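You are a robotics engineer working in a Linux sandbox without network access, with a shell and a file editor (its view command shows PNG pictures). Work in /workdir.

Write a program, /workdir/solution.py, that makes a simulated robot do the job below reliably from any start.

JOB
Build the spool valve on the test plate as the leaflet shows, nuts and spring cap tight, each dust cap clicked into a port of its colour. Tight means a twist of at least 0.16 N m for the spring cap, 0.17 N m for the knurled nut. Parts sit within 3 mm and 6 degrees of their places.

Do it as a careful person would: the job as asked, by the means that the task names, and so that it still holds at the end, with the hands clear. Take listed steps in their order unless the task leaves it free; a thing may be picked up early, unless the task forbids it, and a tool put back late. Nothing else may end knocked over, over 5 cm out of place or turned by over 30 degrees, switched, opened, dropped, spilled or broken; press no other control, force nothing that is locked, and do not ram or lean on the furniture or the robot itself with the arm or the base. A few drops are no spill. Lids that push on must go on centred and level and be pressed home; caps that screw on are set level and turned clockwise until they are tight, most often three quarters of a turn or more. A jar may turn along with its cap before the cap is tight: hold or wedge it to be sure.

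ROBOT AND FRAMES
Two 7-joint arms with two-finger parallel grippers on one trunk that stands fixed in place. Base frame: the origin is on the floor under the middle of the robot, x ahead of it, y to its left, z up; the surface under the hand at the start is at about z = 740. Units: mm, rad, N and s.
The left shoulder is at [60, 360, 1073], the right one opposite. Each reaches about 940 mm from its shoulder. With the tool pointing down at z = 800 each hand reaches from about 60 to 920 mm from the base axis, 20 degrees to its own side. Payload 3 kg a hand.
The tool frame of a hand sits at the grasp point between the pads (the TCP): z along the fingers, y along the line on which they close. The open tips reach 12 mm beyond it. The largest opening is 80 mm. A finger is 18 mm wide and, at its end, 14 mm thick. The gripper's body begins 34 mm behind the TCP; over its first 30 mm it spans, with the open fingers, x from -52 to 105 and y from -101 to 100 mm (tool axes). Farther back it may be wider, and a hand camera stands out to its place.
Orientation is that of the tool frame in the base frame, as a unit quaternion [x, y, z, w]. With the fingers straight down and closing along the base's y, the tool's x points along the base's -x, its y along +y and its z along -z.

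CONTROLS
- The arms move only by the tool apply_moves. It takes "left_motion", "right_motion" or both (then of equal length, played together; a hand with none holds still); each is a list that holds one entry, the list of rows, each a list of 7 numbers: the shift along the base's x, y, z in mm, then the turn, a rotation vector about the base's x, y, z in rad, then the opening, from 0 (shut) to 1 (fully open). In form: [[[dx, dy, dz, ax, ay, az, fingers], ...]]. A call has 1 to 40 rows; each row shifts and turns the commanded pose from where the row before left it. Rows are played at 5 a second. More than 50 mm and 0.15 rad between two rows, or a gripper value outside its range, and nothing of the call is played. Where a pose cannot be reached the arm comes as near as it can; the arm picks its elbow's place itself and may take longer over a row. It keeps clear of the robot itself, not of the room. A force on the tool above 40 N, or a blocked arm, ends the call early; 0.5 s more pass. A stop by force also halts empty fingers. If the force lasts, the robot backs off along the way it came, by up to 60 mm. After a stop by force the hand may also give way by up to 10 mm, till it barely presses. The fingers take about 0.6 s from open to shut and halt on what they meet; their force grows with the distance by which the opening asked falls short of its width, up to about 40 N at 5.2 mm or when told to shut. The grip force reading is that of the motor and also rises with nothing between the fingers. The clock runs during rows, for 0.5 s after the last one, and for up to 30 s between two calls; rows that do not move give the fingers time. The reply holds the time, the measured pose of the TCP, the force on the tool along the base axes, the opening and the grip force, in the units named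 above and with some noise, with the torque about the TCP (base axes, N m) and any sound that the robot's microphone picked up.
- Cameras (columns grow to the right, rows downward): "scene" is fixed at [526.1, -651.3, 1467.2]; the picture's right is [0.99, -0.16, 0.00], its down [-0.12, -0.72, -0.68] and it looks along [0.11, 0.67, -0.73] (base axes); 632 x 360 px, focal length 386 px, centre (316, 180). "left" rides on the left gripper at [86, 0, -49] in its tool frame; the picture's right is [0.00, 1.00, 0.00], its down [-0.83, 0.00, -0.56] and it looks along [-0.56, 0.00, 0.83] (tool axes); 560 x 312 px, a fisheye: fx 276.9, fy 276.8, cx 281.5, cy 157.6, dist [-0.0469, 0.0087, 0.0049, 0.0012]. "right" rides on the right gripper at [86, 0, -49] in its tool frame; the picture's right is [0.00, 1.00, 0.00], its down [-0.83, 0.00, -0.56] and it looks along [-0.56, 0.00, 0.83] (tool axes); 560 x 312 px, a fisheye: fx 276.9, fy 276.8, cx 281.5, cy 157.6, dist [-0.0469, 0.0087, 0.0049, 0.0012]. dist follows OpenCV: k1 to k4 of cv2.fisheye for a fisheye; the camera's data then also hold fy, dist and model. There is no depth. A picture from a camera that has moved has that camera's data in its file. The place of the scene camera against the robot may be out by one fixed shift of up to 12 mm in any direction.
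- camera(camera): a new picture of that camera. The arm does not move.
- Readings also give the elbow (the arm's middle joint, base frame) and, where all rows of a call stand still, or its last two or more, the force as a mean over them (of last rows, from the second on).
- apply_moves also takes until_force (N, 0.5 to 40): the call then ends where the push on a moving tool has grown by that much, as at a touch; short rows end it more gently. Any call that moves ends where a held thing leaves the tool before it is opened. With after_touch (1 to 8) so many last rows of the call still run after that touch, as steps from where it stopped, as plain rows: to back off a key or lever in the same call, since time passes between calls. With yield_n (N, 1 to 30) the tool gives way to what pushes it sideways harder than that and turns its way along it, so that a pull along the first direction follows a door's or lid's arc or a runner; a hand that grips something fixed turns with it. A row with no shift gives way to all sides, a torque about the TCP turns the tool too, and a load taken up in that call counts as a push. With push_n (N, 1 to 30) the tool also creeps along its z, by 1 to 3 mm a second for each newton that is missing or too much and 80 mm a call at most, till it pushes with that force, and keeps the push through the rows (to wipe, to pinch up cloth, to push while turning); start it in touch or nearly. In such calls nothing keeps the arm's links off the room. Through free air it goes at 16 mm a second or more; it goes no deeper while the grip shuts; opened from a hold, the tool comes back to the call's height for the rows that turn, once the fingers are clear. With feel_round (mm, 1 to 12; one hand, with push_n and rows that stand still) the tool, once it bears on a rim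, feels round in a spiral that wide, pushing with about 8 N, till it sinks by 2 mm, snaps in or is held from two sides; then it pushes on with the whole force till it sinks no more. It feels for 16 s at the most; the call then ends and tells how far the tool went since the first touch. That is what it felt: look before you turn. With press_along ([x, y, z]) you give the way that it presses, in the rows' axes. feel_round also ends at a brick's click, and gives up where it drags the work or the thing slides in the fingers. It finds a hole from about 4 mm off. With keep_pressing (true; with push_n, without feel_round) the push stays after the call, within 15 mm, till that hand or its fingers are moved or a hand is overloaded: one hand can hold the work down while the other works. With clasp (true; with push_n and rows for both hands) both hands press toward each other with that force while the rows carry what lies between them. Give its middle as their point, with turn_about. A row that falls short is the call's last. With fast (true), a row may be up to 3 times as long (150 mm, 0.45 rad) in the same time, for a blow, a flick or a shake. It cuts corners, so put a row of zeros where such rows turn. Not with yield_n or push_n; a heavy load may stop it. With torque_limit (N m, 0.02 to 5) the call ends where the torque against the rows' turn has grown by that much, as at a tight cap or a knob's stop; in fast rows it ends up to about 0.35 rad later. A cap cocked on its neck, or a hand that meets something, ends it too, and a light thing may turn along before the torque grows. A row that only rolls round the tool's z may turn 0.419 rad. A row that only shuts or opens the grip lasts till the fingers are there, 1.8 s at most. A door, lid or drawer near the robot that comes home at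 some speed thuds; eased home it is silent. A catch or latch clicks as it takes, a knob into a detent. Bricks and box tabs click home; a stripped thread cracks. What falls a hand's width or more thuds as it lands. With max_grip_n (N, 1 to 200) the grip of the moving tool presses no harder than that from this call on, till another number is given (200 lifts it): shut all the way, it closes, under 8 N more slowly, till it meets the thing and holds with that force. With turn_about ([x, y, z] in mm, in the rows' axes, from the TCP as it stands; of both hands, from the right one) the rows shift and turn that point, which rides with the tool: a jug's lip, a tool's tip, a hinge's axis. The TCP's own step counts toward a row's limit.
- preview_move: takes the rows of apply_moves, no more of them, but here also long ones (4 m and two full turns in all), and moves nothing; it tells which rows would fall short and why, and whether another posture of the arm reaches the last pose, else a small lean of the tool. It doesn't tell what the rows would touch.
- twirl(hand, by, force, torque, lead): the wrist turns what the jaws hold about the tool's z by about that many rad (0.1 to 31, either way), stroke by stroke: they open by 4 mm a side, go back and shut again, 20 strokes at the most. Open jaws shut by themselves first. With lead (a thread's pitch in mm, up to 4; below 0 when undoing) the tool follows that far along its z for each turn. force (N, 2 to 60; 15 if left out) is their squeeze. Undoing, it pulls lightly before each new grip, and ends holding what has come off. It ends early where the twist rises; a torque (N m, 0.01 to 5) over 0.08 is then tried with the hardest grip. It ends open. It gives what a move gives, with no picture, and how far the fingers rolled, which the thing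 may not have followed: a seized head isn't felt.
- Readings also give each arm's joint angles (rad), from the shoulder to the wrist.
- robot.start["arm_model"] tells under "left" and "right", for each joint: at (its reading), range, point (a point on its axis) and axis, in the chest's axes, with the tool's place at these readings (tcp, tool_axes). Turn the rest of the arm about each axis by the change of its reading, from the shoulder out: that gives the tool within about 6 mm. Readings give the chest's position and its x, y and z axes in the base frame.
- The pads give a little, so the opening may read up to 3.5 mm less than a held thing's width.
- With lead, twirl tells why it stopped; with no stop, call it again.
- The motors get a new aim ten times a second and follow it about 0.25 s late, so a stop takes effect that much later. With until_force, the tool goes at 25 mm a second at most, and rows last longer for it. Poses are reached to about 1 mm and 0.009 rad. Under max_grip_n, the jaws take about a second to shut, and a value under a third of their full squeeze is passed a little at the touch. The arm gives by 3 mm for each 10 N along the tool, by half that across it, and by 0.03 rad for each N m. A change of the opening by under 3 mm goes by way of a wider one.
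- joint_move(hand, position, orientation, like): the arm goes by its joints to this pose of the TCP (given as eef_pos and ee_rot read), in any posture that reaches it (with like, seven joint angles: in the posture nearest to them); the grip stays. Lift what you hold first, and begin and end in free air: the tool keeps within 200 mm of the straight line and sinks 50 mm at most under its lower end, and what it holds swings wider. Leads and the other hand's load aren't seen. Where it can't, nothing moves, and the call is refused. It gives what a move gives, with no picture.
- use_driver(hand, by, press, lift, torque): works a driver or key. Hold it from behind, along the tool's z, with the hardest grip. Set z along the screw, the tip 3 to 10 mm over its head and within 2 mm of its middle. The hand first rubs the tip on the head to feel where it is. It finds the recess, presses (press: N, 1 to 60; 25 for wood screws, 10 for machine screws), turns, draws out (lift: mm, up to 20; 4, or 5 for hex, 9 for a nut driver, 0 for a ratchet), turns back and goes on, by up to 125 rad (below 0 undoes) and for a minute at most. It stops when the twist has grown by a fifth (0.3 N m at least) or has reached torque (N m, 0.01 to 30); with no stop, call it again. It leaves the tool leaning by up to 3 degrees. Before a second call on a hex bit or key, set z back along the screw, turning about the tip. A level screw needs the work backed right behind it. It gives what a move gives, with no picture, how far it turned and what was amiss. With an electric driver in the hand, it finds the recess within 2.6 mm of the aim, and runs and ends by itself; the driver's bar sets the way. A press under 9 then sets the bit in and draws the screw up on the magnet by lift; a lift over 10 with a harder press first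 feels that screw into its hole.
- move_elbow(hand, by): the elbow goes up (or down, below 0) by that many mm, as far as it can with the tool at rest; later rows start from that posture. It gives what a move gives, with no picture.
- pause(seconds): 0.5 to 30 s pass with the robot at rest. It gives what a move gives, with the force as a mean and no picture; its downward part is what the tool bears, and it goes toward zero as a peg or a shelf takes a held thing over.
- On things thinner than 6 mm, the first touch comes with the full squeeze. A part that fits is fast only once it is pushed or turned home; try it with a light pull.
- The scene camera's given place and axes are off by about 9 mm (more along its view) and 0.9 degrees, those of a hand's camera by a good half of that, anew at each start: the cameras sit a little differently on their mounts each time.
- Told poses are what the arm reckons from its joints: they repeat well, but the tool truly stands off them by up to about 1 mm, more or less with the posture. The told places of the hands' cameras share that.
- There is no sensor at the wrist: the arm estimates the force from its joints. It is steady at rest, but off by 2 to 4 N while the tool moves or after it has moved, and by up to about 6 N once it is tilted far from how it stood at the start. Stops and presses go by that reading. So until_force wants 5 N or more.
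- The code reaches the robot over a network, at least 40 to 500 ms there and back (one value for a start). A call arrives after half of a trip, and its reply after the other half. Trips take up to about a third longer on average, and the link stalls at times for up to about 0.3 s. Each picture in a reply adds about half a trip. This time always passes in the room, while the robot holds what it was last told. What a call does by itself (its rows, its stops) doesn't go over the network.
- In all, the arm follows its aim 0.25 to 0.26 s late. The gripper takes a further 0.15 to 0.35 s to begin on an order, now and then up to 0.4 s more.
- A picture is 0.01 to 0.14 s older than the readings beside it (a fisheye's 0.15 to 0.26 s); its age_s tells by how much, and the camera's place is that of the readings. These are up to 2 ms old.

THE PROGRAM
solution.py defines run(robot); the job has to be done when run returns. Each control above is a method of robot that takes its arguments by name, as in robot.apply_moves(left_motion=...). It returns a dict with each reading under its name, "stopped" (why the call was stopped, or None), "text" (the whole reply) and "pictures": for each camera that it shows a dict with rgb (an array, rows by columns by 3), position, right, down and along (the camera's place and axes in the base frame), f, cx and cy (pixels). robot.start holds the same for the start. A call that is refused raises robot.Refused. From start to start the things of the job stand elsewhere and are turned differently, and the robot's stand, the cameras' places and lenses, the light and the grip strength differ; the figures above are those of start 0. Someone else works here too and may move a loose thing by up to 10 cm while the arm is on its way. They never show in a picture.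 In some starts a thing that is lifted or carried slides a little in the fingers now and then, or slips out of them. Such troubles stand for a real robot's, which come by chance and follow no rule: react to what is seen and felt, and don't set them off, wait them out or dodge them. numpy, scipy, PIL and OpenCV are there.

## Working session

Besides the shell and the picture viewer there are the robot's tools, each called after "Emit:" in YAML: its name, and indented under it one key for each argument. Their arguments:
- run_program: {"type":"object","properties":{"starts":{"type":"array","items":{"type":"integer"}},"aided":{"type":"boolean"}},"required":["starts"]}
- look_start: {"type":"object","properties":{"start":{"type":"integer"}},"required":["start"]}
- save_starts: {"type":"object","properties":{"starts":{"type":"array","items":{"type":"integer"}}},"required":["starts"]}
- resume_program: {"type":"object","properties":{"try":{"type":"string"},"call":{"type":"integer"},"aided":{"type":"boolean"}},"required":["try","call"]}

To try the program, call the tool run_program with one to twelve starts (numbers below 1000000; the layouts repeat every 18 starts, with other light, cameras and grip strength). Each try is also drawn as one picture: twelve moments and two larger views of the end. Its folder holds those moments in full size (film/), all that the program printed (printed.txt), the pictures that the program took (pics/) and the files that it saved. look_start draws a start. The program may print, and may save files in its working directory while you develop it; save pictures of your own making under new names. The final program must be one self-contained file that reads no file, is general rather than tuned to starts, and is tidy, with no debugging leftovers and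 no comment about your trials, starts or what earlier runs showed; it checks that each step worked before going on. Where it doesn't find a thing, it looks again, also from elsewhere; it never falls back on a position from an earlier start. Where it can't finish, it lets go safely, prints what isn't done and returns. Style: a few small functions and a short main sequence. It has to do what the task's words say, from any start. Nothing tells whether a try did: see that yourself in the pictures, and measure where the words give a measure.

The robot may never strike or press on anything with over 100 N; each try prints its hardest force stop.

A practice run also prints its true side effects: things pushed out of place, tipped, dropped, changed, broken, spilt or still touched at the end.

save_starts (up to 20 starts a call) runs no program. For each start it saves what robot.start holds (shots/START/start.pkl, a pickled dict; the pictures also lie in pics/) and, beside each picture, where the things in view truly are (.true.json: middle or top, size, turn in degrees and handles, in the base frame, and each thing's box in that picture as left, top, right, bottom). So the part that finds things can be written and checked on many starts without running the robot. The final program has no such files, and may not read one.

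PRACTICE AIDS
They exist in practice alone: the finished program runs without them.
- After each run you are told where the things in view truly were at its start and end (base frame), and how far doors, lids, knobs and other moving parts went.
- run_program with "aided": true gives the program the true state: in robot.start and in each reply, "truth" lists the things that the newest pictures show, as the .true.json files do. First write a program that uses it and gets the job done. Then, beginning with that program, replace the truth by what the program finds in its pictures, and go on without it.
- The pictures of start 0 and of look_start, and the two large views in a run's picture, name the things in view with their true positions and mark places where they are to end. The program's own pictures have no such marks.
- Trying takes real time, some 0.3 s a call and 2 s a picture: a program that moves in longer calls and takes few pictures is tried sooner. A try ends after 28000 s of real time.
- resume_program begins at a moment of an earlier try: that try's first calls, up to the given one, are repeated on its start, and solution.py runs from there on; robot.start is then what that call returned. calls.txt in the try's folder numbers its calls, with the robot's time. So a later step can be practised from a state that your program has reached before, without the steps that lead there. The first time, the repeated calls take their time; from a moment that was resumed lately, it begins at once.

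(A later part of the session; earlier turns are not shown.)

Emit:
run_program:
  starts: [100,101,102,103,104,105,106,107,108,109,110,111]
  aided: true

```text
start 100: the program ran to its end; ended at 1205 s after 541 calls; force stops 0; side effects: none; picture: runs/024_start100/film.png
truly, at the start (base frame, mm): valve body middle [797.0, 244.0, 779.0], turned 172.0 degrees; bronze sleeve middle [616.0, 326.0, 784.0], turned 106.0 degrees; passed spool middle [552.0, 265.0, 790.0], turned -111.0 degrees; spring seat middle [599.0, 175.0, 750.0], turned -100.0 degrees; coil spring middle [801.0, 342.0, 753.0], turned 126.0 degrees; spring cap middle [761.0, 126.0, 775.0], turned 128.0 degrees; knurled nut middle [424.0, -191.0, 748.0], turned -66.0 degrees; knurled nut middle [475.0, -114.0, 748.0], turned -16.0 degrees; red dust cap middle [741.0, -195.0, 751.0], turned 179.0 degrees; yellow dust cap middle [719.0, -158.0, 751.0], turned 82.0 degrees; yellow dust cap middle [755.0, -132.0, 751.0], turned 9.0 degrees; green dust cap middle [557.0, 25.0, 751.0], turned 155.0 degrees; plug holder middle [611.0, -255.0, 750.0], turned -90.0 degrees
truly, at the end (base frame, mm): valve body middle [701.0, 21.0, 804.0], turned 90.0 degrees; spring cap middle [701.0, 21.0, 868.0], turned 136.0 degrees; knurled nut middle [701.0, 78.0, 783.0], turned -63.0 degrees; knurled nut middle [701.0, -38.0, 783.0], turned -18.0 degrees; red dust cap middle [631.0, 95.0, 767.0], turned 171.0 degrees; yellow dust cap middle [631.0, 45.0, 767.0], turned 156.0 degrees; yellow dust cap middle [631.0, -5.0, 767.0], turned -6.0 degrees; green dust cap middle [631.0, -55.0, 767.0], turned -160.0 degrees; plug holder middle [611.0, -255.0, 750.0], turned -90.0 degrees
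The valve is built.

start 101: the program ran to its end; ended at 1378 s after 558 calls; force stops 0; side effects: none; picture: runs/024_start101/film.png
truly, at the start (base frame, mm): valve body middle [594.0, 146.0, 779.0], turned 40.0 degrees; bronze sleeve middle [566.0, 422.0, 784.0], turned 106.0 degrees; passed spool middle [529.0, 271.0, 790.0], turned -122.0 degrees; spring seat middle [734.0, -68.0, 750.0], turned -66.0 degrees; coil spring middle [616.0, 298.0, 753.0], turned 157.0 degrees; spring cap middle [389.0, -311.0, 775.0], turned 82.0 degrees; knurled nut middle [472.0, 29.0, 748.0], turned 165.0 degrees; knurled nut middle [726.0, -135.0, 748.0], turned -62.0 degrees; red dust cap middle [519.0, -170.0, 751.0], turned 146.0 degrees; yellow dust cap middle [494.0, -108.0, 751.0], turned 100.0 degrees; yellow dust cap middle [626.0, -359.0, 751.0], turned -136.0 degrees; green dust cap middle [729.0, -181.0, 751.0], turned 178.0 degrees; plug holder middle [561.0, -305.0, 750.0], turned -90.0 degrees
truly, at the end (base frame, mm): valve body middle [651.0, -30.0, 804.0], turned 90.0 degrees; bronze sleeve middle [651.0, -30.0, 809.0], turned 68.0 degrees; spring seat middle [651.0, -30.0, 868.0], turned -6.0 degrees; coil spring middle [651.0, -30.0, 883.0], turned 135.0 degrees; spring cap middle [651.0, -30.0, 868.0], turned 104.0 degrees; knurled nut middle [651.0, -88.0, 783.0], turned 151.0 degrees; knurled nut middle [651.0, 28.0, 783.0], turned -110.0 degrees; red dust cap middle [581.0, 45.0, 767.0], turned 146.0 degrees; yellow dust cap middle [581.0, -5.0, 767.0], turned 123.0 degrees; yellow dust cap middle [581.0, -55.0, 767.0], turned -106.0 degrees; green dust cap middle [581.0, -105.0, 767.0], turned -174.0 degrees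; plug holder middle [561.0, -305.0, 750.0], turned -90.0 degrees
The valve is built.

start 102: the program ran to its end; ended at 1424 s after 645 calls; force stops 0; side effects: none; picture: runs/024_start102/film.png
truly, at the start (base frame, mm): valve body middle [735.0, 199.0, 779.0], turned 121.0 degrees; bronze sleeve middle [794.0, 6.0, 784.0], turned 21.0 degrees; passed spool middle [633.0, 294.0, 790.0], turned -121.0 degrees; spring seat middle [519.0, -193.0, 750.0], turned -44.0 degrees; coil spring middle [425.0, 192.0, 753.0], turned -135.0 degrees; spring cap middle [751.0, -283.0, 775.0], turned 152.0 degrees; knurled nut middle [570.0, -91.0, 748.0], turned 14.0 degrees; knurled nut middle [800.0, -44.0, 748.0], turned 177.0 degrees; red dust cap middle [659.0, -414.0, 751.0], turned -108.0 degrees; yellow dust cap middle [669.0, -195.0, 760.0], turned -156.0 degrees; yellow dust cap middle [564.0, -473.0, 751.0], turned -86.0 degrees; green dust cap middle [824.0, -148.0, 751.0], turned 173.0 degrees; plug holder middle [611.0, -355.0, 750.0], turned -90.0 degrees
truly, at the end (base frame, mm): valve body middle [701.0, -80.0, 804.0], turned 89.0 degrees; bronze sleeve middle [701.0, -80.0, 809.0], turned 95.0 degrees; spring seat middle [701.0, -80.0, 868.0], turned -36.0 degrees; coil spring middle [701.0, -80.0, 883.0], turned -143.0 degrees; spring cap middle [701.0, -80.0, 868.0], turned 175.0 degrees; knurled nut middle [701.0, -22.0, 783.0], turned 81.0 degrees; knurled nut middle [701.0, -138.0, 783.0], turned 51.0 degrees; red dust cap middle [631.0, -5.0, 767.0], turned -17.0 degrees; yellow dust cap middle [631.0, -105.0, 767.0], turned 174.0 degrees; yellow dust cap middle [631.0, -55.0, 767.0], turned -4.0 degrees;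 green dust cap middle [631.0, -155.0, 767.0], turned 166.0 degrees; plug holder middle [611.0, -355.0, 750.0], turned -90.0 degrees
The valve is built.

start 103: the program ran to its end; ended at 2024 s after 945 calls; force stops 0; side effects: none; picture: runs/024_start103/film.png
truly, at the start (base frame, mm): valve body middle [629.0, 11.0, 779.0], turned -89.0 degrees; bronze sleeve middle [723.0, 96.0, 784.0], turned -31.0 degrees; passed spool middle [759.0, 243.0, 790.0], turned -96.0 degrees; spring seat middle [870.0, 271.0, 750.0], turned 127.0 degrees; coil spring middle [675.0, 217.0, 753.0], turned -79.0 degrees; spring cap middle [864.0, -236.0, 775.0], turned 61.0 degrees; knurled nut middle [571.0, -176.0, 748.0], turned 107.0 degrees; knurled nut middle [844.0, -112.0, 748.0], turned 45.0 degrees; red dust cap middle [592.0, -459.0, 751.0], turned -121.0 degrees; yellow dust cap middle [766.0, -233.0, 750.0], turned 139.0 degrees; yellow dust cap middle [561.0, -259.0, 751.0], turned 105.0 degrees; green dust cap middle [805.0, -167.0, 751.0], turned -28.0 degrees; plug holder middle [714.0, -359.0, 750.0], turned -118.0 degrees
truly, at the end (base frame, mm): valve body middle [751.0, -80.0, 804.0], turned -90.0 degrees; bronze sleeve middle [751.0, -80.0, 809.0], turned -19.0 degrees; passed spool middle [751.0, -80.0, 815.0], turned -103.0 degrees; spring seat middle [751.0, -80.0, 868.0], turned 83.0 degrees; coil spring middle [752.0, -79.0, 883.0], turned -63.0 degrees; spring cap middle [751.0, -80.0, 868.0], turned 106.0 degrees; knurled nut middle [751.0, -22.0, 783.0], turned 179.0 degrees; knurled nut middle [751.0, -138.0, 783.0], turned -72.0 degrees; red dust cap middle [681.0, -5.0, 767.0], turned -68.0 degrees; yellow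 dust cap middle [681.0, -55.0, 767.0], turned 170.0 degrees; yellow dust cap middle [681.0, -105.0, 767.0], turned 97.0 degrees; green dust cap middle [681.0, -155.0, 767.0], turned 55.0 degrees; plug holder middle [714.0, -359.0, 750.0], turned -118.0 degrees
Mishap: the nut does not get tight.
The valve is built.

start 104: the program ran to its end; ended at 1432 s after 742 calls; force stops 0; side effects: none; picture: runs/024_start104/film.png
truly, at the start (base frame, mm): valve body middle [734.0, 106.0, 779.0], turned -177.0 degrees; bronze sleeve middle [747.0, 33.0, 784.0], turned 158.0 degrees; passed spool middle [561.0, 153.0, 790.0], turned -109.0 degrees; spring seat middle [630.0, 179.0, 750.0], turned 6.0 degrees; coil spring middle [414.0, 26.0, 753.0], turned 137.0 degrees; spring cap middle [694.0, -247.0, 775.0], turned 18.0 degrees; knurled nut middle [484.0, -381.0, 748.0], turned -48.0 degrees; knurled nut middle [528.0, -169.0, 748.0], turned -52.0 degrees; red dust cap middle [672.0, -332.0, 751.0], turned -7.0 degrees; yellow dust cap middle [760.0, -135.0, 751.0], turned 89.0 degrees; yellow dust cap middle [569.0, -409.0, 751.0], turned 35.0 degrees; green dust cap middle [545.0, -223.0, 751.0], turned 69.0 degrees; plug holder middle [580.0, -327.0, 750.0], turned -73.0 degrees
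truly, at the end (base frame, mm): valve body middle [650.0, -79.0, 804.0], turned 90.0 degrees; bronze sleeve middle [650.0, -80.0, 809.0], turned 129.0 degrees; spring seat middle [650.0, -80.0, 868.0], turned -9.0 degrees; coil spring middle [651.0, -79.0, 883.0], turned 120.0 degrees; spring cap middle [650.0, -79.0, 868.0], turned 41.0 degrees; knurled nut middle [651.0, -138.0, 783.0], turned 177.0 degrees; knurled nut middle [651.0, -22.0, 783.0], turned 20.0 degrees; red dust cap middle [581.0, -5.0, 767.0], turned 38.0 degrees; yellow dust cap middle [581.0, -55.0, 767.0], turned 7.0 degrees; yellow dust cap middle [581.0, -105.0, 767.0], turned 169.0 degrees; green dust cap middle [581.0, -155.0, 767.0], turned 55.0 degrees; plug holder middle [580.0, -327.0, 750.0], turned -73.0 degrees
Mishap: the right arm did not get to [ 650. -138.  792.]: None.
The valve is built.

start 105: the program ran to its end; ended at 1300 s after 638 calls; force stops 0; side effects: none; picture: runs/024_start105/film.png
truly, at the start (base frame, mm): valve body middle [854.0, -3.0, 779.0], turned -54.0 degrees; bronze sleeve middle [560.0, 143.0, 784.0], turned 58.0 degrees; passed spool middle [691.0, 135.0, 790.0], turned -105.0 degrees; spring seat middle [824.0, 175.0, 750.0], turned 129.0 degrees; coil spring middle [642.0, 71.0, 753.0], turned 10.0 degrees; spring cap middle [855.0, -279.0, 775.0], turned 8.0 degrees; knurled nut middle [598.0, -337.0, 748.0], turned 177.0 degrees; knurled nut middle [662.0, -215.0, 748.0], turned -136.0 degrees; red dust cap middle [685.0, -262.0, 751.0], turned 26.0 degrees; yellow dust cap middle [845.0, -156.0, 751.0], turned 121.0 degrees; yellow dust cap middle [576.0, -282.0, 751.0], turned 44.0 degrees; green dust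 cap middle [640.0, -40.0, 751.0], turned 39.0 degrees; plug holder middle [715.0, -378.0, 750.0], turned -91.0 degrees
truly, at the end (base frame, mm): valve body middle [893.0, 73.0, 779.0], turned -49.0 degrees; bronze sleeve middle [560.0, 143.0, 784.0], turned 58.0 degrees; passed spool middle [691.0, 135.0, 790.0], turned -105.0 degrees; spring seat middle [824.0, 175.0, 750.0], turned 129.0 degrees; coil spring middle [642.0, 71.0, 753.0], turned 10.0 degrees; spring cap middle [541.0, -109.0, 775.0], turned 56.0 degrees; knurled nut middle [598.0, -337.0, 748.0], turned 177.0 degrees; knurled nut middle [662.0, -215.0, 748.0], turned -136.0 degrees; red dust cap middle [685.0, -262.0, 751.0], turned 26.0 degrees; yellow dust cap middle [845.0, -156.0, 751.0], turned 121.0 degrees; yellow dust cap middle [576.0, -282.0, 751.0], turned 44.0 degrees; green dust cap middle [640.0, -40.0, 751.0], turned 39.0 degrees; plug holder middle [715.0, -378.0, 750.0], turned -91.0 degrees
Mishap: the body is not where it was.
Mishap: there is no way to take the body.
Mishap: there is no way to take the body.
Mishap: there is no way to take the body.
Mishap: there is no way to take the body.
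Mishap: there is no way to take the body.
Mishap: there is no way to take the body.
Mishap: there is no way to take the body.
Mishap: there is no way to take the body.
Mishap: there is no way to take the body.
Stopped, as the body could not be put in. Not done: body, nut, nut, sleeve, spool, seat, spring, cap, red, yellow, yellow, green.

start 106: the program ran to its end; ended at 1396 s after 660 calls; force stops 0; side effects: none; picture: runs/024_start106/film.png
truly, at the start (base frame, mm): valve body middle [652.0, 368.0, 779.0], turned 26.0 degrees; bronze sleeve middle [562.0, 202.0, 784.0], turned 142.0 degrees; passed spool middle [722.0, 244.0, 790.0], turned -109.0 degrees; spring seat middle [695.0, 190.0, 750.0], turned -87.0 degrees; coil spring middle [540.0, 84.0, 753.0], turned -63.0 degrees; spring cap middle [455.0, -350.0, 775.0], turned -20.0 degrees; knurled nut middle [553.0, -205.0, 748.0], turned -99.0 degrees; knurled nut middle [577.0, -30.0, 748.0], turned 5.0 degrees; red dust cap middle [676.0, -189.0, 751.0], turned -67.0 degrees; yellow dust cap middle [834.0, -271.0, 751.0], turned -79.0 degrees; yellow dust cap middle [834.0, -200.0, 751.0], turned 36.0 degrees; green dust cap middle [618.0, -460.0, 751.0], turned 103.0 degrees; plug holder middle [611.0, -305.0, 750.0], turned -90.0 degrees
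truly, at the end (base frame, mm): valve body middle [701.0, -30.0, 804.0], turned -90.0 degrees; spring cap middle [701.0, -30.0, 868.0], turned 10.0 degrees; knurled nut middle [701.0, 28.0, 783.0], turned -20.0 degrees; knurled nut middle [701.0, -88.0, 783.0], turned -99.0 degrees; red dust cap middle [631.0, 45.0, 767.0], turned -53.0 degrees; yellow dust cap middle [631.0, -5.0, 767.0], turned -15.0 degrees; yellow dust cap middle [631.0, -55.0, 767.0], turned 82.0 degrees; green dust cap middle [631.0, -105.0, 767.0], turned 126.0 degrees; plug holder middle [611.0, -305.0, 750.0], turned -90.0 degrees
Mishap: the fingers did not shut on the yellow.
The valve is built.

start 107: the program ran to its end; ended at 1411 s after 662 calls; force stops 0; side effects: none; picture: runs/024_start107/film.png
truly, at the start (base frame, mm): valve body middle [686.0, 178.0, 779.0], turned -8.0 degrees; bronze sleeve middle [436.0, -66.0, 784.0], turned -167.0 degrees; passed spool middle [674.0, 275.0, 790.0], turned -89.0 degrees; spring seat middle [493.0, 0.0, 750.0], turned 95.0 degrees; coil spring middle [580.0, 214.0, 753.0], turned -50.0 degrees; spring cap middle [500.0, -120.0, 775.0], turned -9.0 degrees; knurled nut middle [380.0, -126.0, 748.0], turned -73.0 degrees; knurled nut middle [531.0, -227.0, 748.0], turned -90.0 degrees; red dust cap middle [775.0, -287.0, 751.0], turned -119.0 degrees; yellow dust cap middle [703.0, -127.0, 751.0], turned -179.0 degrees; yellow dust cap middle [715.0, -219.0, 751.0], turned 138.0 degrees; green dust cap middle [656.0, -403.0, 751.0], turned -78.0 degrees; plug holder middle [561.0, -355.0, 750.0], turned -90.0 degrees
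truly, at the end (base frame, mm): valve body middle [651.0, -80.0, 804.0], turned 90.0 degrees; bronze sleeve middle [651.0, -80.0, 809.0], turned -176.0 degrees; spring seat middle [651.0, -80.0, 868.0], turned 126.0 degrees; coil spring middle [651.0, -80.0, 883.0], turned -63.0 degrees; spring cap middle [651.0, -80.0, 868.0], turned -9.0 degrees; knurled nut middle [651.0, -138.0, 783.0], turned 148.0 degrees; knurled nut middle [651.0, -22.0, 783.0], turned 69.0 degrees; red dust cap middle [581.0, -5.0, 767.0], turned -81.0 degrees; yellow dust cap middle [581.0, -105.0, 767.0], turned 77.0 degrees; yellow dust cap middle [581.0, -55.0, 767.0], turned -102.0 degrees; green dust cap middle [581.0, -155.0, 767.0], turned -42.0 degrees; plug holder middle [561.0, -355.0, 750.0], turned -90.0 degrees
Mishap: the fingers did not shut on the nut.
The valve is built.

start 108: the program ran to its end; ended at 1396 s after 651 calls; force stops 0; side effects: none; picture: runs/024_start108/film.png
truly, at the start (base frame, mm): valve body middle [733.0, 188.0, 779.0], turned 119.0 degrees; bronze sleeve middle [547.0, 187.0, 784.0], turned 90.0 degrees; passed spool middle [635.0, 191.0, 790.0], turned -74.0 degrees; spring seat middle [765.0, 2.0, 750.0], turned 171.0 degrees; coil spring middle [463.0, -40.0, 753.0], turned -114.0 degrees; spring cap middle [717.0, -289.0, 775.0], turned -52.0 degrees; knurled nut middle [647.0, -223.0, 748.0], turned 160.0 degrees; knurled nut middle [461.0, -223.0, 748.0], turned 9.0 degrees; red dust cap middle [686.0, -380.0, 751.0], turned -99.0 degrees; yellow dust cap middle [724.0, -87.0, 751.0], turned -162.0 degrees; yellow dust cap middle [728.0, -226.0, 751.0], turned 34.0 degrees; green dust cap middle [649.0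, -286.0, 751.0], turned -171.0 degrees; plug holder middle [561.0, -305.0, 750.0], turned -90.0 degrees; leaflet middle [934.0, 65.0, 873.0], turned -80.0 degrees
truly, at the end (base frame, mm): valve body middle [651.0, -30.0, 804.0], turned 90.0 degrees; bronze sleeve middle [651.0, -30.0, 809.0], turned 75.0 degrees; passed spool middle [651.0, -29.0, 815.0], turned -89.0 degrees; spring seat middle [652.0, -30.0, 868.0], turned 126.0 degrees; coil spring middle [651.0, -29.0, 883.0], turned -131.0 degrees; spring cap middle [651.0, -30.0, 868.0], turned -30.0 degrees; knurled nut middle [651.0, 28.0, 783.0], turned 145.0 degrees; knurled nut middle [651.0, -88.0, 783.0], turned -131.0 degrees; red dust cap middle [581.0, 45.0, 767.0], turned -54.0 degrees; yellow dust cap middle [581.0, -55.0, 767.0], turned 122.0 degrees; yellow dust cap middle [581.0, -5.0, 767.0], turned 94.0 degrees; green dust cap middle [581.0, -105.0, 767.0], turned -149.0 degrees; plug holder middle [561.0, -305.0, 750.0], turned -90.0 degrees
Mishap: the fingers did not shut on the spring.
The valve is built.

start 109: the program ran to its end; ended at 3015 s after 1167 calls; force stops 0; side effects: none; picture: runs/024_start109/film.png
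truly, at the start (base frame, mm): valve body middle [741.0, 303.0, 779.0], turned -55.0 degrees; bronze sleeve middle [681.0, 172.0, 784.0], turned 171.0 degrees; passed spool middle [487.0, 310.0, 790.0], turned -115.0 degrees; spring seat middle [773.0, 137.0, 750.0], turned -170.0 degrees; coil spring middle [556.0, 359.0, 753.0], turned -40.0 degrees; spring cap middle [703.0, -149.0, 775.0], turned -166.0 degrees; knurled nut middle [752.0, -22.0, 748.0], turned -160.0 degrees; knurled nut middle [387.0, -133.0, 748.0], turned -140.0 degrees; red dust cap middle [631.0, -336.0, 751.0], turned -180.0 degrees; yellow dust cap middle [462.0, 113.0, 751.0], turned -88.0 degrees; yellow dust cap middle [733.0, -297.0, 751.0], turned -90.0 degrees; green dust cap middle [590.0, -127.0, 751.0], turned -81.0 degrees; plug holder middle [561.0, -255.0, 750.0], turned -90.0 degrees
truly, at the end (base frame, mm): valve body middle [651.0, 21.0, 804.0], turned -90.0 degrees; spring cap middle [651.0, 21.0, 868.0], turned -151.0 degrees; knurled nut middle [651.0, 78.0, 783.0], turned 135.0 degrees; knurled nut middle [651.0, -38.0, 783.0], turned 50.0 degrees; red dust cap middle [581.0, 95.0, 767.0], turned -113.0 degrees; yellow dust cap middle [581.0, 45.0, 767.0], turned -49.0 degrees; yellow dust cap middle [581.0, -5.0, 767.0], turned -83.0 degrees; green dust cap middle [581.0, -55.0, 767.0], turned -73.0 degrees; plug holder middle [561.0, -255.0, 750.0], turned -90.0 degrees
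Mishap: the nut does not get tight.
Mishap: the nut does not get tight.
Mishap: the nut does not get tight.
The valve is built.

start 110: the program ran to its end; ended at 1482 s after 661 calls; force stops 0; side effects: none; picture: runs/024_start110/film.png
truly, at the start (base frame, mm): valve body middle [685.0, 189.0, 779.0], turned -43.0 degrees; bronze sleeve middle [770.0, 35.0, 784.0], turned 6.0 degrees; passed spool middle [444.0, 274.0, 790.0], turned -114.0 degrees; spring seat middle [538.0, -131.0, 750.0], turned -31.0 degrees; coil spring middle [654.0, 320.0, 753.0], turned -125.0 degrees; spring cap middle [721.0, -195.0, 775.0], turned -6.0 degrees; knurled nut middle [401.0, -94.0, 748.0], turned 42.0 degrees; knurled nut middle [414.0, -299.0, 748.0], turned 71.0 degrees; red dust cap middle [643.0, -391.0, 751.0], turned -15.0 degrees; yellow dust cap middle [667.0, -146.0, 751.0], turned -139.0 degrees; yellow dust cap middle [483.0, -82.0, 751.0], turned -87.0 degrees; green dust cap middle [508.0, -247.0, 751.0], turned 140.0 degrees; plug holder middle [561.0, -305.0, 750.0], turned -90.0 degrees
truly, at the end (base frame, mm): valve body middle [651.0, -29.0, 804.0], turned -90.0 degrees; bronze sleeve middle [651.0, -29.0, 809.0], turned -17.0 degrees; spring seat middle [651.0, -29.0, 868.0], turned 29.0 degrees; coil spring middle [651.0, -29.0, 883.0], turned -153.0 degrees; spring cap middle [651.0, -29.0, 868.0], turned 9.0 degrees; knurled nut middle [651.0, -88.0, 783.0], turned -102.0 degrees; knurled nut middle [651.0, 28.0, 783.0], turned 96.0 degrees; red dust cap middle [581.0, 45.0, 767.0], turned 30.0 degrees; yellow dust cap middle [581.0, -55.0, 767.0], turned -170.0 degrees; yellow dust cap middle [581.0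, -5.0, 767.0], turned -42.0 degrees; green dust cap middle [581.0, -105.0, 767.0], turned -145.0 degrees; plug holder middle [561.0, -305.0, 750.0], turned -90.0 degrees
Mishap: the fingers did not shut on the nut.
The valve is built.

start 111: the program ran to its end; ended at 1611 s after 677 calls; force stops 0; side effects: none; picture: runs/024_start111/film.png
truly, at the start (base frame, mm): valve body middle [591.0, 190.0, 779.0], turned 30.0 degrees; bronze sleeve middle [770.0, 164.0, 784.0], turned 68.0 degrees; passed spool middle [484.0, 228.0, 790.0], turned -60.0 degrees; spring seat middle [780.0, -1.0, 750.0], turned -128.0 degrees; coil spring middle [735.0, 310.0, 753.0], turned 116.0 degrees; spring cap middle [766.0, -352.0, 775.0], turned -121.0 degrees; knurled nut middle [632.0, -300.0, 748.0], turned -150.0 degrees; knurled nut middle [427.0, -175.0, 748.0], turned -82.0 degrees; red dust cap middle [755.0, -219.0, 751.0], turned -122.0 degrees; yellow dust cap middle [707.0, -65.0, 751.0], turned 99.0 degrees; yellow dust cap middle [490.0, -345.0, 751.0], turned 161.0 degrees; green dust cap middle [709.0, 9.0, 751.0], turned -127.0 degrees; plug holder middle [561.0, -255.0, 750.0], turned -90.0 degrees
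truly, at the end (base frame, mm): valve body middle [651.0, 19.0, 804.0], turned 90.0 degrees; bronze sleeve middle [651.0, 19.0, 809.0], turned 22.0 degrees; spring seat middle [651.0, 19.0, 868.0], turned -137.0 degrees; coil spring middle [651.0, 20.0, 883.0], turned 93.0 degrees; spring cap middle [651.0, 19.0, 868.0], turned -91.0 degrees; knurled nut middle [651.0, 78.0, 783.0], turned -85.0 degrees; knurled nut middle [651.0, -38.0, 783.0], turned 107.0 degrees; red dust cap middle [581.0, 95.0, 767.0], turned -97.0 degrees; yellow dust cap middle [581.0, -5.0, 767.0], turned -111.0 degrees; yellow dust cap middle [581.0, 45.0, 767.0], turned -102.0 degrees; green dust cap middle [581.0, -55.0, 767.0], turned 129.0 degrees; plug holder middle [561.0, -255.0, 750.0], turned -90.0 degrees
Mishap: the left arm did not get to [652.  20. 945.]: stopped in row 14 (left hand): the held thing left the tool; the commanded pose is now the measured one.
The valve is built.
```

```bash
cd /workdir; cat > dev/f.sh <<'E'
#!/bin/bash
awk -F's/' -v a=$2 -v b=$3 '$1>=a && $1<=b' /workdir/runs/$1/log.txt | grep -v joint_move | grep -v "found \(red\|green\|yellow\)" | cut -c1-${4:-230}
E
chmod +x dev/f.sh; grep -H TROUBLE runs/024_start*/log.txt | grep -v "no way" | cut -c1-150; grep -n "STEP nut\|placed nut" runs/024_start109/log.txt | cut -c1-150
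```

```text
runs/024_start103/log.txt:1154s/1877/107 #504 TROUBLE the nut does not get tight
runs/024_start104/log.txt:351s/725/67 #239 TROUBLE the right arm did not get to [ 650. -138.  792.]: None
runs/024_start105/log.txt:229s/564/65 #133 TROUBLE the body is not where it was
runs/024_start106/log.txt:1175s/1885/78 #514 TROUBLE the fingers did not shut on the yellow
runs/024_start107/log.txt:220s/577/62 #137 TROUBLE the fingers did not shut on the nut
runs/024_start108/log.txt:907s/1642/79 #400 TROUBLE the fingers did not shut on the spring
runs/024_start109/log.txt:985s/1701/78 #356 TROUBLE the nut does not get tight
runs/024_start109/log.txt:1475s/2311/107 #522 TROUBLE the nut does not get tight
runs/024_start109/log.txt:1966s/2941/132 #688 TROUBLE the nut does not get tight
runs/024_start110/log.txt:256s/585/62 #148 TROUBLE the fingers did not shut on the nut
runs/024_start111/log.txt:893s/1554/88 #331 TROUBLE the left arm did not get to [652.  20. 945.]: stopped in row 14 (left hand): the held thing left t
56:270s/575/73 #142 STEP nut [ 387.88 -132.23  740.  ] up True right y82 p0 > y-70 p0 at [652.32 -37.19 774.84] cost 5.0
70:605s/1114/75 #249 [33] placed nut [652.32 -37.19 774.84] yaw 0.1 tilt 0.0 err [ 1.32  0.81 -0.16] tilt 0 yaw 49.0
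71:605s/1114/76 #249 STEP nut [752.11 -20.97 740.  ] up True right y135 p0 > y100 p0 at [652.2   78.81 774.84] cost 2.4
186:2475s/3693/160 #876 [97] placed nut [652.2   78.81 774.84] yaw 0.1 tilt 0.0 err [ 1.2   0.81 -0.16] tilt 0 yaw 135.0
```

```bash
cd /workdir && dev/f.sh 024_start109 500 1100; echo ....; dev/f.sh 024_start109 1400 1480;  echo ....; dev/f.sh 024_start109 2050 2480
```

```text
600s/1104/75 #244   >  {'torque_limit': 0.30495} r [651.3 -35.7 792.7] F [-1.2, 1.3, 1.4] T -0.11 w 24.00 ['stopped in row 14 (right hand): the torque grew by the amount asked']
605s/1114/75 #249    sighting nut [0.09 0.04 0.29] edges 0.74 colour 0.39
605s/1114/75 #249 [33] placed nut [652.32 -37.19 774.84] yaw 0.1 tilt 0.0 err [ 1.32  0.81 -0.16] tilt 0 yaw 49.0
605s/1114/76 #249 STEP nut [752.11 -20.97 740.  ] up True right y135 p0 > y100 p0 at [652.2   78.81 774.84] cost 2.4
617s/1129/76 #255    sighting nut [-0.07 -0.31  0.  ] edges 0.51 colour 0.71
617s/1129/76 #255 [34] above nut [752.04 -21.27 740.44] yaw -162.2 tilt 0.0 err [0.04 0.73 0.44] tilt 0 yaw -160.0
623s/1138/76 #260 [35] close nut [752.01 -21.33 740.53] yaw -162.2 tilt 0.0 err [0.01 0.67 0.53] tilt 0 yaw -160.0
626s/1141/76 #262 shut [ 0.31  0.15 17.57] 24.0 32.0
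627s/1144/76 #263   >  {'until_force': 15} r [752.1 -21.4 766.9] F [0.9, -1.0, 0.6] T -0.16 w 24.00 []
635s/1161/78 #266 [36] hold nut [652.08 110.31 799.23] yaw 162.9 tilt 0.2 err [0.08 0.33 0.23] tilt 0 yaw 166.0 slide 0.00 held [ 0.31  0.18 17.57] edges 0.46 colour 0.74
635s/1161/78 #266 mark plate [-0.38 -0.65  0.  ] -0.11 0.62
639s/1169/78 #269   >  {'until_force': 8} r [650.9  79.1 800.5] F [0.6, 1.1, 3.6] T -0.11 w 24.00 ['stopped in row 6 (right hand): FORCE']
639s/1169/78 #269 foot 0.49
834s/1494/78 #311   >  {'torque_limit': 0.3059} r [651.   78.3 793.3] F [2.1, 0.9, 0.7] T 0.15 w 23.60 []
884s/1565/78 #325   >  {'torque_limit': 0.3059} r [651.4  79.5 793.6] F [3.2, 0.7, 1.8] T -0.05 w 23.60 []
934s/1635/78 #340   >  {'torque_limit': 0.3059} r [651.2  78.4 792.9] F [0.4, 0.6, 1.0] T -0.17 w 23.60 []
984s/1698/78 #355   >  {'torque_limit': 0.3059} r [651.1  78.5 792.5] F [1.6, 1.6, 2.3] T -0.21 w 23.60 []
985s/1701/78 #356 TROUBLE the nut does not get tight
1035s/1763/82 #394 [48] found sleeve [681.83 172.25 740.  ] yaw 115.9 tilt 0.0 err [ 0.83  0.25 -0.25] tilt 0 yaw 171.0 0.83 True False
1035s/1773/93 #394 [48] found cap [ 704.19 -148.42  740.  ] yaw -108.6 tilt 0.0 err [ 1.19  0.58 -1.  ] tilt 0 yaw -166.0 0.74 True False
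1035s/1778/97 #394 [48] found spool [488.87 309.94 740.  ] yaw 64.5 tilt 0.0 err [ 1.87 -0.06 -0.5 ] tilt 0 yaw -115.0 0.77 True False
1035s/1780/99 #394 [48] found nut [651.79  79.01 783.84] yaw 156.5 tilt 0.0 err [0.79 1.01 8.84] tilt 0 yaw 143.0 0.77 True True
1035s/1782/101 #394 [48] found seat [773.97 137.56 740.  ] yaw -0.0 tilt 0.0 err [ 0.97  0.56 -0.75] tilt 0 yaw -170.0 1.02 True False
1035s/1783/102 #394 [48] found spring [556.31 358.79 740.  ] yaw 135.3 tilt 0.0 err [ 0.31 -0.21 -0.15] tilt 0 yaw -40.0 0.70 True False
1079s/1824/105 #408 [51] examined nut [653.23  78.3  774.74] yaw -11.5 tilt 0.2 err [ 2.2   0.31 -0.26] tilt 0 yaw 143.0 score 0.83 next [(np.float64(0.83), np.float64(1.0), -162), (np.float64(0.82), np.float64(1.0), -60)]
....
1428s/2235/107 #512   >  {'torque_limit': 0.30495} r [651.4  79.1 793.2] F [1.2, 0.9, 0.7] T -0.39 w 23.60 []
1473s/2309/107 #521   >  {'torque_limit': 0.30495} r [651.4  79.2 792.9] F [0.1, 0.9, 2.5] T -0.22 w 23.80 []
1475s/2311/107 #522 TROUBLE the nut does not get tight
....
2060s/3080/158 #740 [91] examined nut [653.23  78.27 774.58] yaw -171.3 tilt 0.3 err [ 2.18  0.27 -0.42] tilt 0 yaw 137.0 score 0.85 next [(np.float64(0.82), np.float64(1.0), -66), (np.float64(0.81), np.float64(1.0), 8)]
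2088s/3116/158 #755    sighting nut [ 0.07  0.35 -5.91] edges 0.66 colour 0.60
2088s/3116/158 #755 INPLACE nut [653.22  78.51 775.32]
2105s/3136/159 #763    sighting nut [-2.34  0.65  0.  ] edges 0.66 colour 0.76
2105s/3136/159 #763 [95] above nut [650.88  79.16 775.76] yaw 0.1 tilt 0.0 err [-0.12  1.16  0.76] tilt 0 yaw 137.0
2112s/3145/159 #769 [96] close nut [650.86  79.17 775.79] yaw 0.1 tilt 0.0 err [-0.14  1.17  0.79] tilt 0 yaw 137.0
2117s/3151/159 #774 shut [ 0.25  0.07 17.61] 24.0 32.3
2322s/3476/159 #829   >  {'torque_limit': 0.30684999999999996} r [651.3  79.2 792.7] F [1.8, 0.8, 1.7] T -0.21 w 24.00 []
2373s/3545/160 #844   >  {'torque_limit': 0.30684999999999996} r [651.5  79.4 793.4] F [4.8, 0.5, 1.4] T -0.23 w 24.00 []
2421s/3617/160 #857   >  {'torque_limit': 0.30684999999999996} r [651.5  79.1 792.5] F [1.1, 0.0, 3.3] T -0.21 w 24.00 []
2470s/3686/160 #871   >  {'torque_limit': 0.30684999999999996} r [651.1  79.1 793. ] F [0.7, -0.9, 2.7] T -0.01 w 23.60 ['stopped in row 15 (right hand): the torque grew by the amount asked']
2475s/3693/160 #876    sighting nut [-0.52 -0.09 -0.2 ] edges 0.67 colour 0.58
2475s/3693/160 #876 [97] placed nut [652.2   78.81 774.84] yaw 0.1 tilt 0.0 err [ 1.2   0.81 -0.16] tilt 0 yaw 135.0
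2475s/3693/160 #876 STEP sleeve [681.85 172.26 740.  ] up True left y-60 p0 > y-75 p0 at [652.26  20.81 764.84] cost 2.7
```

```bash
cd /workdir && for f in runs/024_start*/log.txt; do echo $f | cut -c6-17; grep "torque_limit\|twirl" $f | sed 's/ \+/ /g; s/: the torque grew by the amount asked//; s/{.torque_limit.://' | cut -c1-330 | awk '{print "   "$0}' | cut -d' ' -f1-4,6- ; done | grep -v "twirl" | cut -c1-150
```

```text
024_start100
   425s/851/61 >  0.21089999999999998} l [701. -36. 792.7] F [-1.9, -1.8, 1.8] T 0.08 w 24.40 ['stopped in row 4 (left hand)']
   667s/1230/62 >  0.20995} r [700.9 77.2 792.3] F [-0.8, -2.2, 2.1] T 0.07 w 23.80 ['stopped in row 4 (right hand)']
024_start101
   480s/936/61 >  0.2641} l [650.7 -86.9 792.5] F [-1.6, 0.3, -0.3] T -0.09 w 23.80 ['stopped in row 3 (left hand)']
   759s/1377/63 >  0.266} r [651.1 28.4 792.4] F [0.1, 0.3, -0.2] T 0.03 w 24.10 ['stopped in row 3 (right hand)']
024_start102
   602s/1075/74 >  0.304} r [ 701.7 -138. 792.4] F [-0.3, 0.9, -0.6] T -0.06 w 23.80 ['stopped in row 9 (right hand)']
   855s/1462/77 >  0.30495} r [701.6 -23.1 792.9] F [0.0, 0.8, -1.0] T -0.05 w 23.80 ['stopped in row 9 (right hand)']
024_start103
   760s/1323/105 >  0.28404999999999997} r [ 751.2 -137.1 793.1] F [-1.9, -0.7, 0.7] T -0.05 w 24.20 ['stopped in row 4 (right hand)']
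   1008s/1691/106 >  0.2869} r [750.6 -21.4 793. ] F [2.2, -0.1, -2.1] T 0.14 w 24.00 []
   1057s/1747/107 >  0.2869} r [751.3 -23. 792.7] F [0.8, -0.6, 0.5] T 0.04 w 24.20 []
   1105s/1809/107 >  0.2869} r [750.8 -22.3 793.5] F [-0.9, 0.0, -1.0] T 0.02 w 24.00 []
   1153s/1875/107 >  0.2869} r [751.2 -22.2 793.2] F [0.7, 1.3, -1.3] T 0.07 w 23.80 []
   1493s/2329/135 >  0.2812} r [751.2 -21.8 793.7] F [2.4, 0.7, -0.6] T -0.25 w 23.80 ['stopped in row 4 (right hand)']
024_start104
   328s/696/67 >  0.33} r [ 653.6 -160.4 802.5] F [2.9, -0.1, -1.8] T 0.09 w 0.00 ['stopped in row 19 (right hand): the held thing left the tool']
   348s/720/67 >  0.33} r [ 652.4 -150.2 797.3] F [3.8, 18.5, -13.0] T 0.08 w 23.50 []
   690s/1219/92 >  0.33} l [ 650.6 -136.4 792. ] F [-1.4, 0.6, -0.6] T -0.19 w 23.50 ['stopped in row 6 (left hand)']
   921s/1564/95 >  0.33} r [651. -23.6 792. ] F [2.9, -0.4, -0.4] T 0.23 w 23.50 ['stopped in row 10 (right hand)']
024_start105
024_start106
   405s/827/61 >  0.20995} l [702. -85.8 793.3] F [4.8, -2.6, -2.3] T 0.04 w 23.80 []
   452s/899/61 >  0.20995} l [701.9 -86.5 793. ] F [3.4, -0.3, -1.0] T -0.08 w 23.80 []
   496s/961/61 >  0.20995} l [701.2 -86.9 793. ] F [2.1, -0.9, -0.1] T -0.16 w 23.80 ['stopped in row 9 (left hand)']
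   724s/1301/63 >  0.2071} r [700.8 27.9 792.2] F [-2.3, -0.3, 1.8] T -0.03 w 24.20 ['stopped in row 3 (right hand)']
024_start107
   591s/1145/99 >  0.33} r [ 650.5 -136.3 791.9] F [0.2, 2.1, 1.5] T -0.19 w 23.70 ['stopped in row 5 (right hand)']
   869s/1555/103 >  0.33} r [650.9 -22.5 792.5] F [-0.1, 0.7, 1.9] T 0.04 w 23.90 ['stopped in row 3 (right hand)']
024_start108
   500s/1001/69 >  0.247} r [651.1 -87.4 793.6] F [2.6, 1.1, -1.7] T -0.26 w 23.70 ['stopped in row 9 (right hand)']
   732s/1383/71 >  0.24225} r [651.1 26.9 793.2] F [0.4, 1.1, -1.9] T -0.09 w 23.90 ['stopped in row 7 (right hand)']
024_start109
   600s/1104/75 >  0.30495} r [651.3 -35.7 792.7] F [-1.2, 1.3, 1.4] T -0.11 w 24.00 ['stopped in row 14 (right hand)']
   834s/1494/78 >  0.3059} r [651. 78.3 793.3] F [2.1, 0.9, 0.7] T 0.15 w 23.60 []
   884s/1565/78 >  0.3059} r [651.4 79.5 793.6] F [3.2, 0.7, 1.8] T -0.05 w 23.60 []
   934s/1635/78 >  0.3059} r [651.2 78.4 792.9] F [0.4, 0.6, 1.0] T -0.17 w 23.60 []
   984s/1698/78 >  0.3059} r [651.1 78.5 792.5] F [1.6, 1.6, 2.3] T -0.21 w 23.60 []
   1332s/2108/107 >  0.30495} r [651.4 78.8 792. ] F [1.4, 0.6, 0.9] T -0.01 w 23.60 []
   1380s/2171/107 >  0.30495} r [651.7 79.7 792.8] F [0.1, 1.1, 1.8] T -0.27 w 23.80 []
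   1428s/2235/107 >  0.30495} r [651.4 79.1 793.2] F [1.2, 0.9, 0.7] T -0.39 w 23.60 []
   1473s/2309/107 >  0.30495} r [651.4 79.2 792.9] F [0.1, 0.9, 2.5] T -0.22 w 23.80 []
   1821s/2754/132 >  0.30495} r [651.5 79.5 792.5] F [-1.2, 1.1, 0.8] T -0.16 w 23.80 []
   1865s/2812/132 >  0.30495} r [651.7 79.9 792.8] F [-0.4, 1.3, 2.0] T -0.18 w 23.80 []
   1915s/2873/132 >  0.30495} r [651.9 79.4 793.3] F [0.3, 1.6, 0.0] T -0.05 w 23.80 []
   1964s/2939/132 >  0.30495} r [651.5 79.1 792.7] F [0.1, 0.5, 1.6] T -0.13 w 23.80 []
   2322s/3476/159 >  0.30684999999999996} r [651.3 79.2 792.7] F [1.8, 0.8, 1.7] T -0.21 w 24.00 []
   2373s/3545/160 >  0.30684999999999996} r [651.5 79.4 793.4] F [4.8, 0.5, 1.4] T -0.23 w 24.00 []
   2421s/3617/160 >  0.30684999999999996} r [651.5 79.1 792.5] F [1.1, 0.0, 3.3] T -0.21 w 24.00 []
   2470s/3686/160 >  0.30684999999999996} r [651.1 79.1 793. ] F [0.7, -0.9, 2.7] T -0.01 w 23.60 ['stopped in row 15 (right hand)']
024_start110
   658s/1214/100 >  0.33} r [651.4 -88.5 793.6] F [7.1, 2.8, 1.0] T 0.02 w 24.20 []
   707s/1297/100 >  0.33} r [651.5 -87.3 793.4] F [5.5, 0.5, -0.5] T -0.04 w 23.70 ['stopped in row 12 (right hand)']
   952s/1639/102 >  0.33} r [651.5 27.6 793.7] F [0.6, 2.1, 1.2] T -0.07 w 23.70 ['stopped in row 3 (right hand)']
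024_start111
   600s/1123/84 >  0.33} r [651. -37.2 792.1] F [-0.1, -0.4, 1.1] T -0.14 w 23.50 ['stopped in row 11 (right hand)']
   854s/1504/86 >  0.33} r [651.1 77.7 792.9] F [-1.2, -0.2, 2.3] T -0.03 w 23.60 ['stopped in row 3 (right hand)']
```

```bash
cd /workdir && grep -h twirl runs/024_start*/log.txt | sed 's/ \+/ /g' | cut -d' ' -f15- | cut -c1-420; ls dev/*.md dev/notes* 2>/dev/null; ls runs | cut -d_ -f1 | uniq -c | tr '\n' ' '
```

```text
l [701.4 20.8 898.8] F [-0.3, -0.2, 0.5] T 0.11 w 67.30 ['fingers rolled: 12.008', 'strokes: 5']
l [700.4 21.5 897.5] F [0.0, 0.3, 2.5] T 0.09 w 67.30 ['fingers rolled: 7.33', 'strokes: 5', 'stopped: the twist at the wrist rose to the torque asked for']
r [651.5 -30. 898.6] F [0.2, -0.9, 1.3] T 0.01 w 67.30 ['fingers rolled: 12.008', 'strokes: 6']
r [651.4 -29.4 896.4] F [0.9, 0.0, 0.6] T 0.02 w 67.30 ['fingers rolled: 7.191', 'strokes: 5', 'stopped: the twist at the wrist rose to the torque asked for']
r [701.9 -79.5 898.4] F [0.3, 0.2, 0.1] T 0.08 w 65.90 ['fingers rolled: 12.008', 'strokes: 5']
r [701.6 -79.8 896.5] F [0.2, 1.2, -1.2] T 0.04 w 64.60 ['fingers rolled: 6.702', 'strokes: 5', 'stopped: the twist at the wrist rose to the torque asked for']
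r [751.1 -79.7 897.4] F [-0.2, 1.5, -1.2] T 0.04 w 65.00 ['fingers rolled: 12.008', 'strokes: 6']
r [751.1 -79.8 895.7] F [1.3, 0.2, 0.9] T 0.16 w 65.20 ['fingers rolled: 6.789', 'strokes: 5', 'stopped: the twist at the wrist rose to the torque asked for']
r [650.5 -79.7 896.9] F [2.2, -0.2, -0.6] T 0.15 w 67.00 ['fingers rolled: 12.008', 'strokes: 6']
r [650.8 -79.6 894.8] F [1.7, 1.1, 0.2] T 0.04 w 67.00 ['fingers rolled: 6.859', 'strokes: 5', 'stopped: the twist at the wrist rose to the torque asked for']
r [700.7 -29.9 899.9] F [-1.8, -2.4, -1.0] T -0.02 w 67.00 ['fingers rolled: 5.777', 'strokes: 9']
r [700.8 -29.7 897.1] F [-0.4, -3.4, -1.0] T -0.05 w 67.00 ['fingers rolled: 8.378', 'strokes: 7']
r [700.7 -29.8 895.8] F [-1.8, -0.8, 0.1] T 0.07 w 67.00 ['fingers rolled: 4.643', 'strokes: 4', 'stopped: the twist at the wrist rose to the torque asked for']
r [650.8 -79.6 898.4] F [1.0, -0.2, -0.2] T -0.21 w 66.80 ['fingers rolled: 12.008', 'strokes: 5']
r [651. -80.3 896.7] F [-0.2, 0.5, -0.6] T -0.09 w 64.70 ['fingers rolled: 6.999', 'strokes: 5', 'stopped: the twist at the wrist rose to the torque asked for']
r [651.3 -29.8 899.1] F [-1.0, 1.2, -1.5] T -0.13 w 64.70 ['fingers rolled: 12.008', 'strokes: 6']
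r [651.3 -29.7 897.2] F [0.9, 1.5, -2.2] T -0.03 w 65.50 ['fingers rolled: 6.702', 'strokes: 5', 'stopped: the twist at the wrist rose to the torque asked for']
r [651.5 20.9 898.1] F [1.7, 1.1, 1.3] T -0.18 w 64.80 ['fingers rolled: 12.008', 'strokes: 6']
r [651.4 21.1 896. ] F [2.2, 0.5, 1.2] T -0.32 w 64.60 ['fingers rolled: 6.528', 'strokes: 5', 'stopped: the twist at the wrist rose to the torque asked for']
r [651.4 -28.6 898.8] F [1.1, 0.5, 0.2] T -0.10 w 66.90 ['fingers rolled: 12.008', 'strokes: 6']
r [651.7 -30.1 897.4] F [1.4, 1.2, 0.5] T 0.06 w 66.20 ['fingers rolled: 6.702', 'strokes: 5', 'stopped: the twist at the wrist rose to the torque asked for']
r [651.3 19.5 896.4] F [-1.1, -1.2, 1.2] T 0.10 w 64.90 ['fingers rolled: 12.008', 'strokes: 6']
r [651.6 19. 893.7] F [-0.3, -0.3, 1.9] T -0.07 w 64.80 ['fingers rolled: 7.103', 'strokes: 5', 'stopped: the twist at the wrist rose to the torque asked for']
      1 002       1 003       1 004       1 005       1 006       1 007       1 008       1 009       1 010       1 011       1 012       6 013      12 014       4 015       6 016      12 017       9 018       1 019       1 020      10 021       8 022      10 023      12 024 
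```

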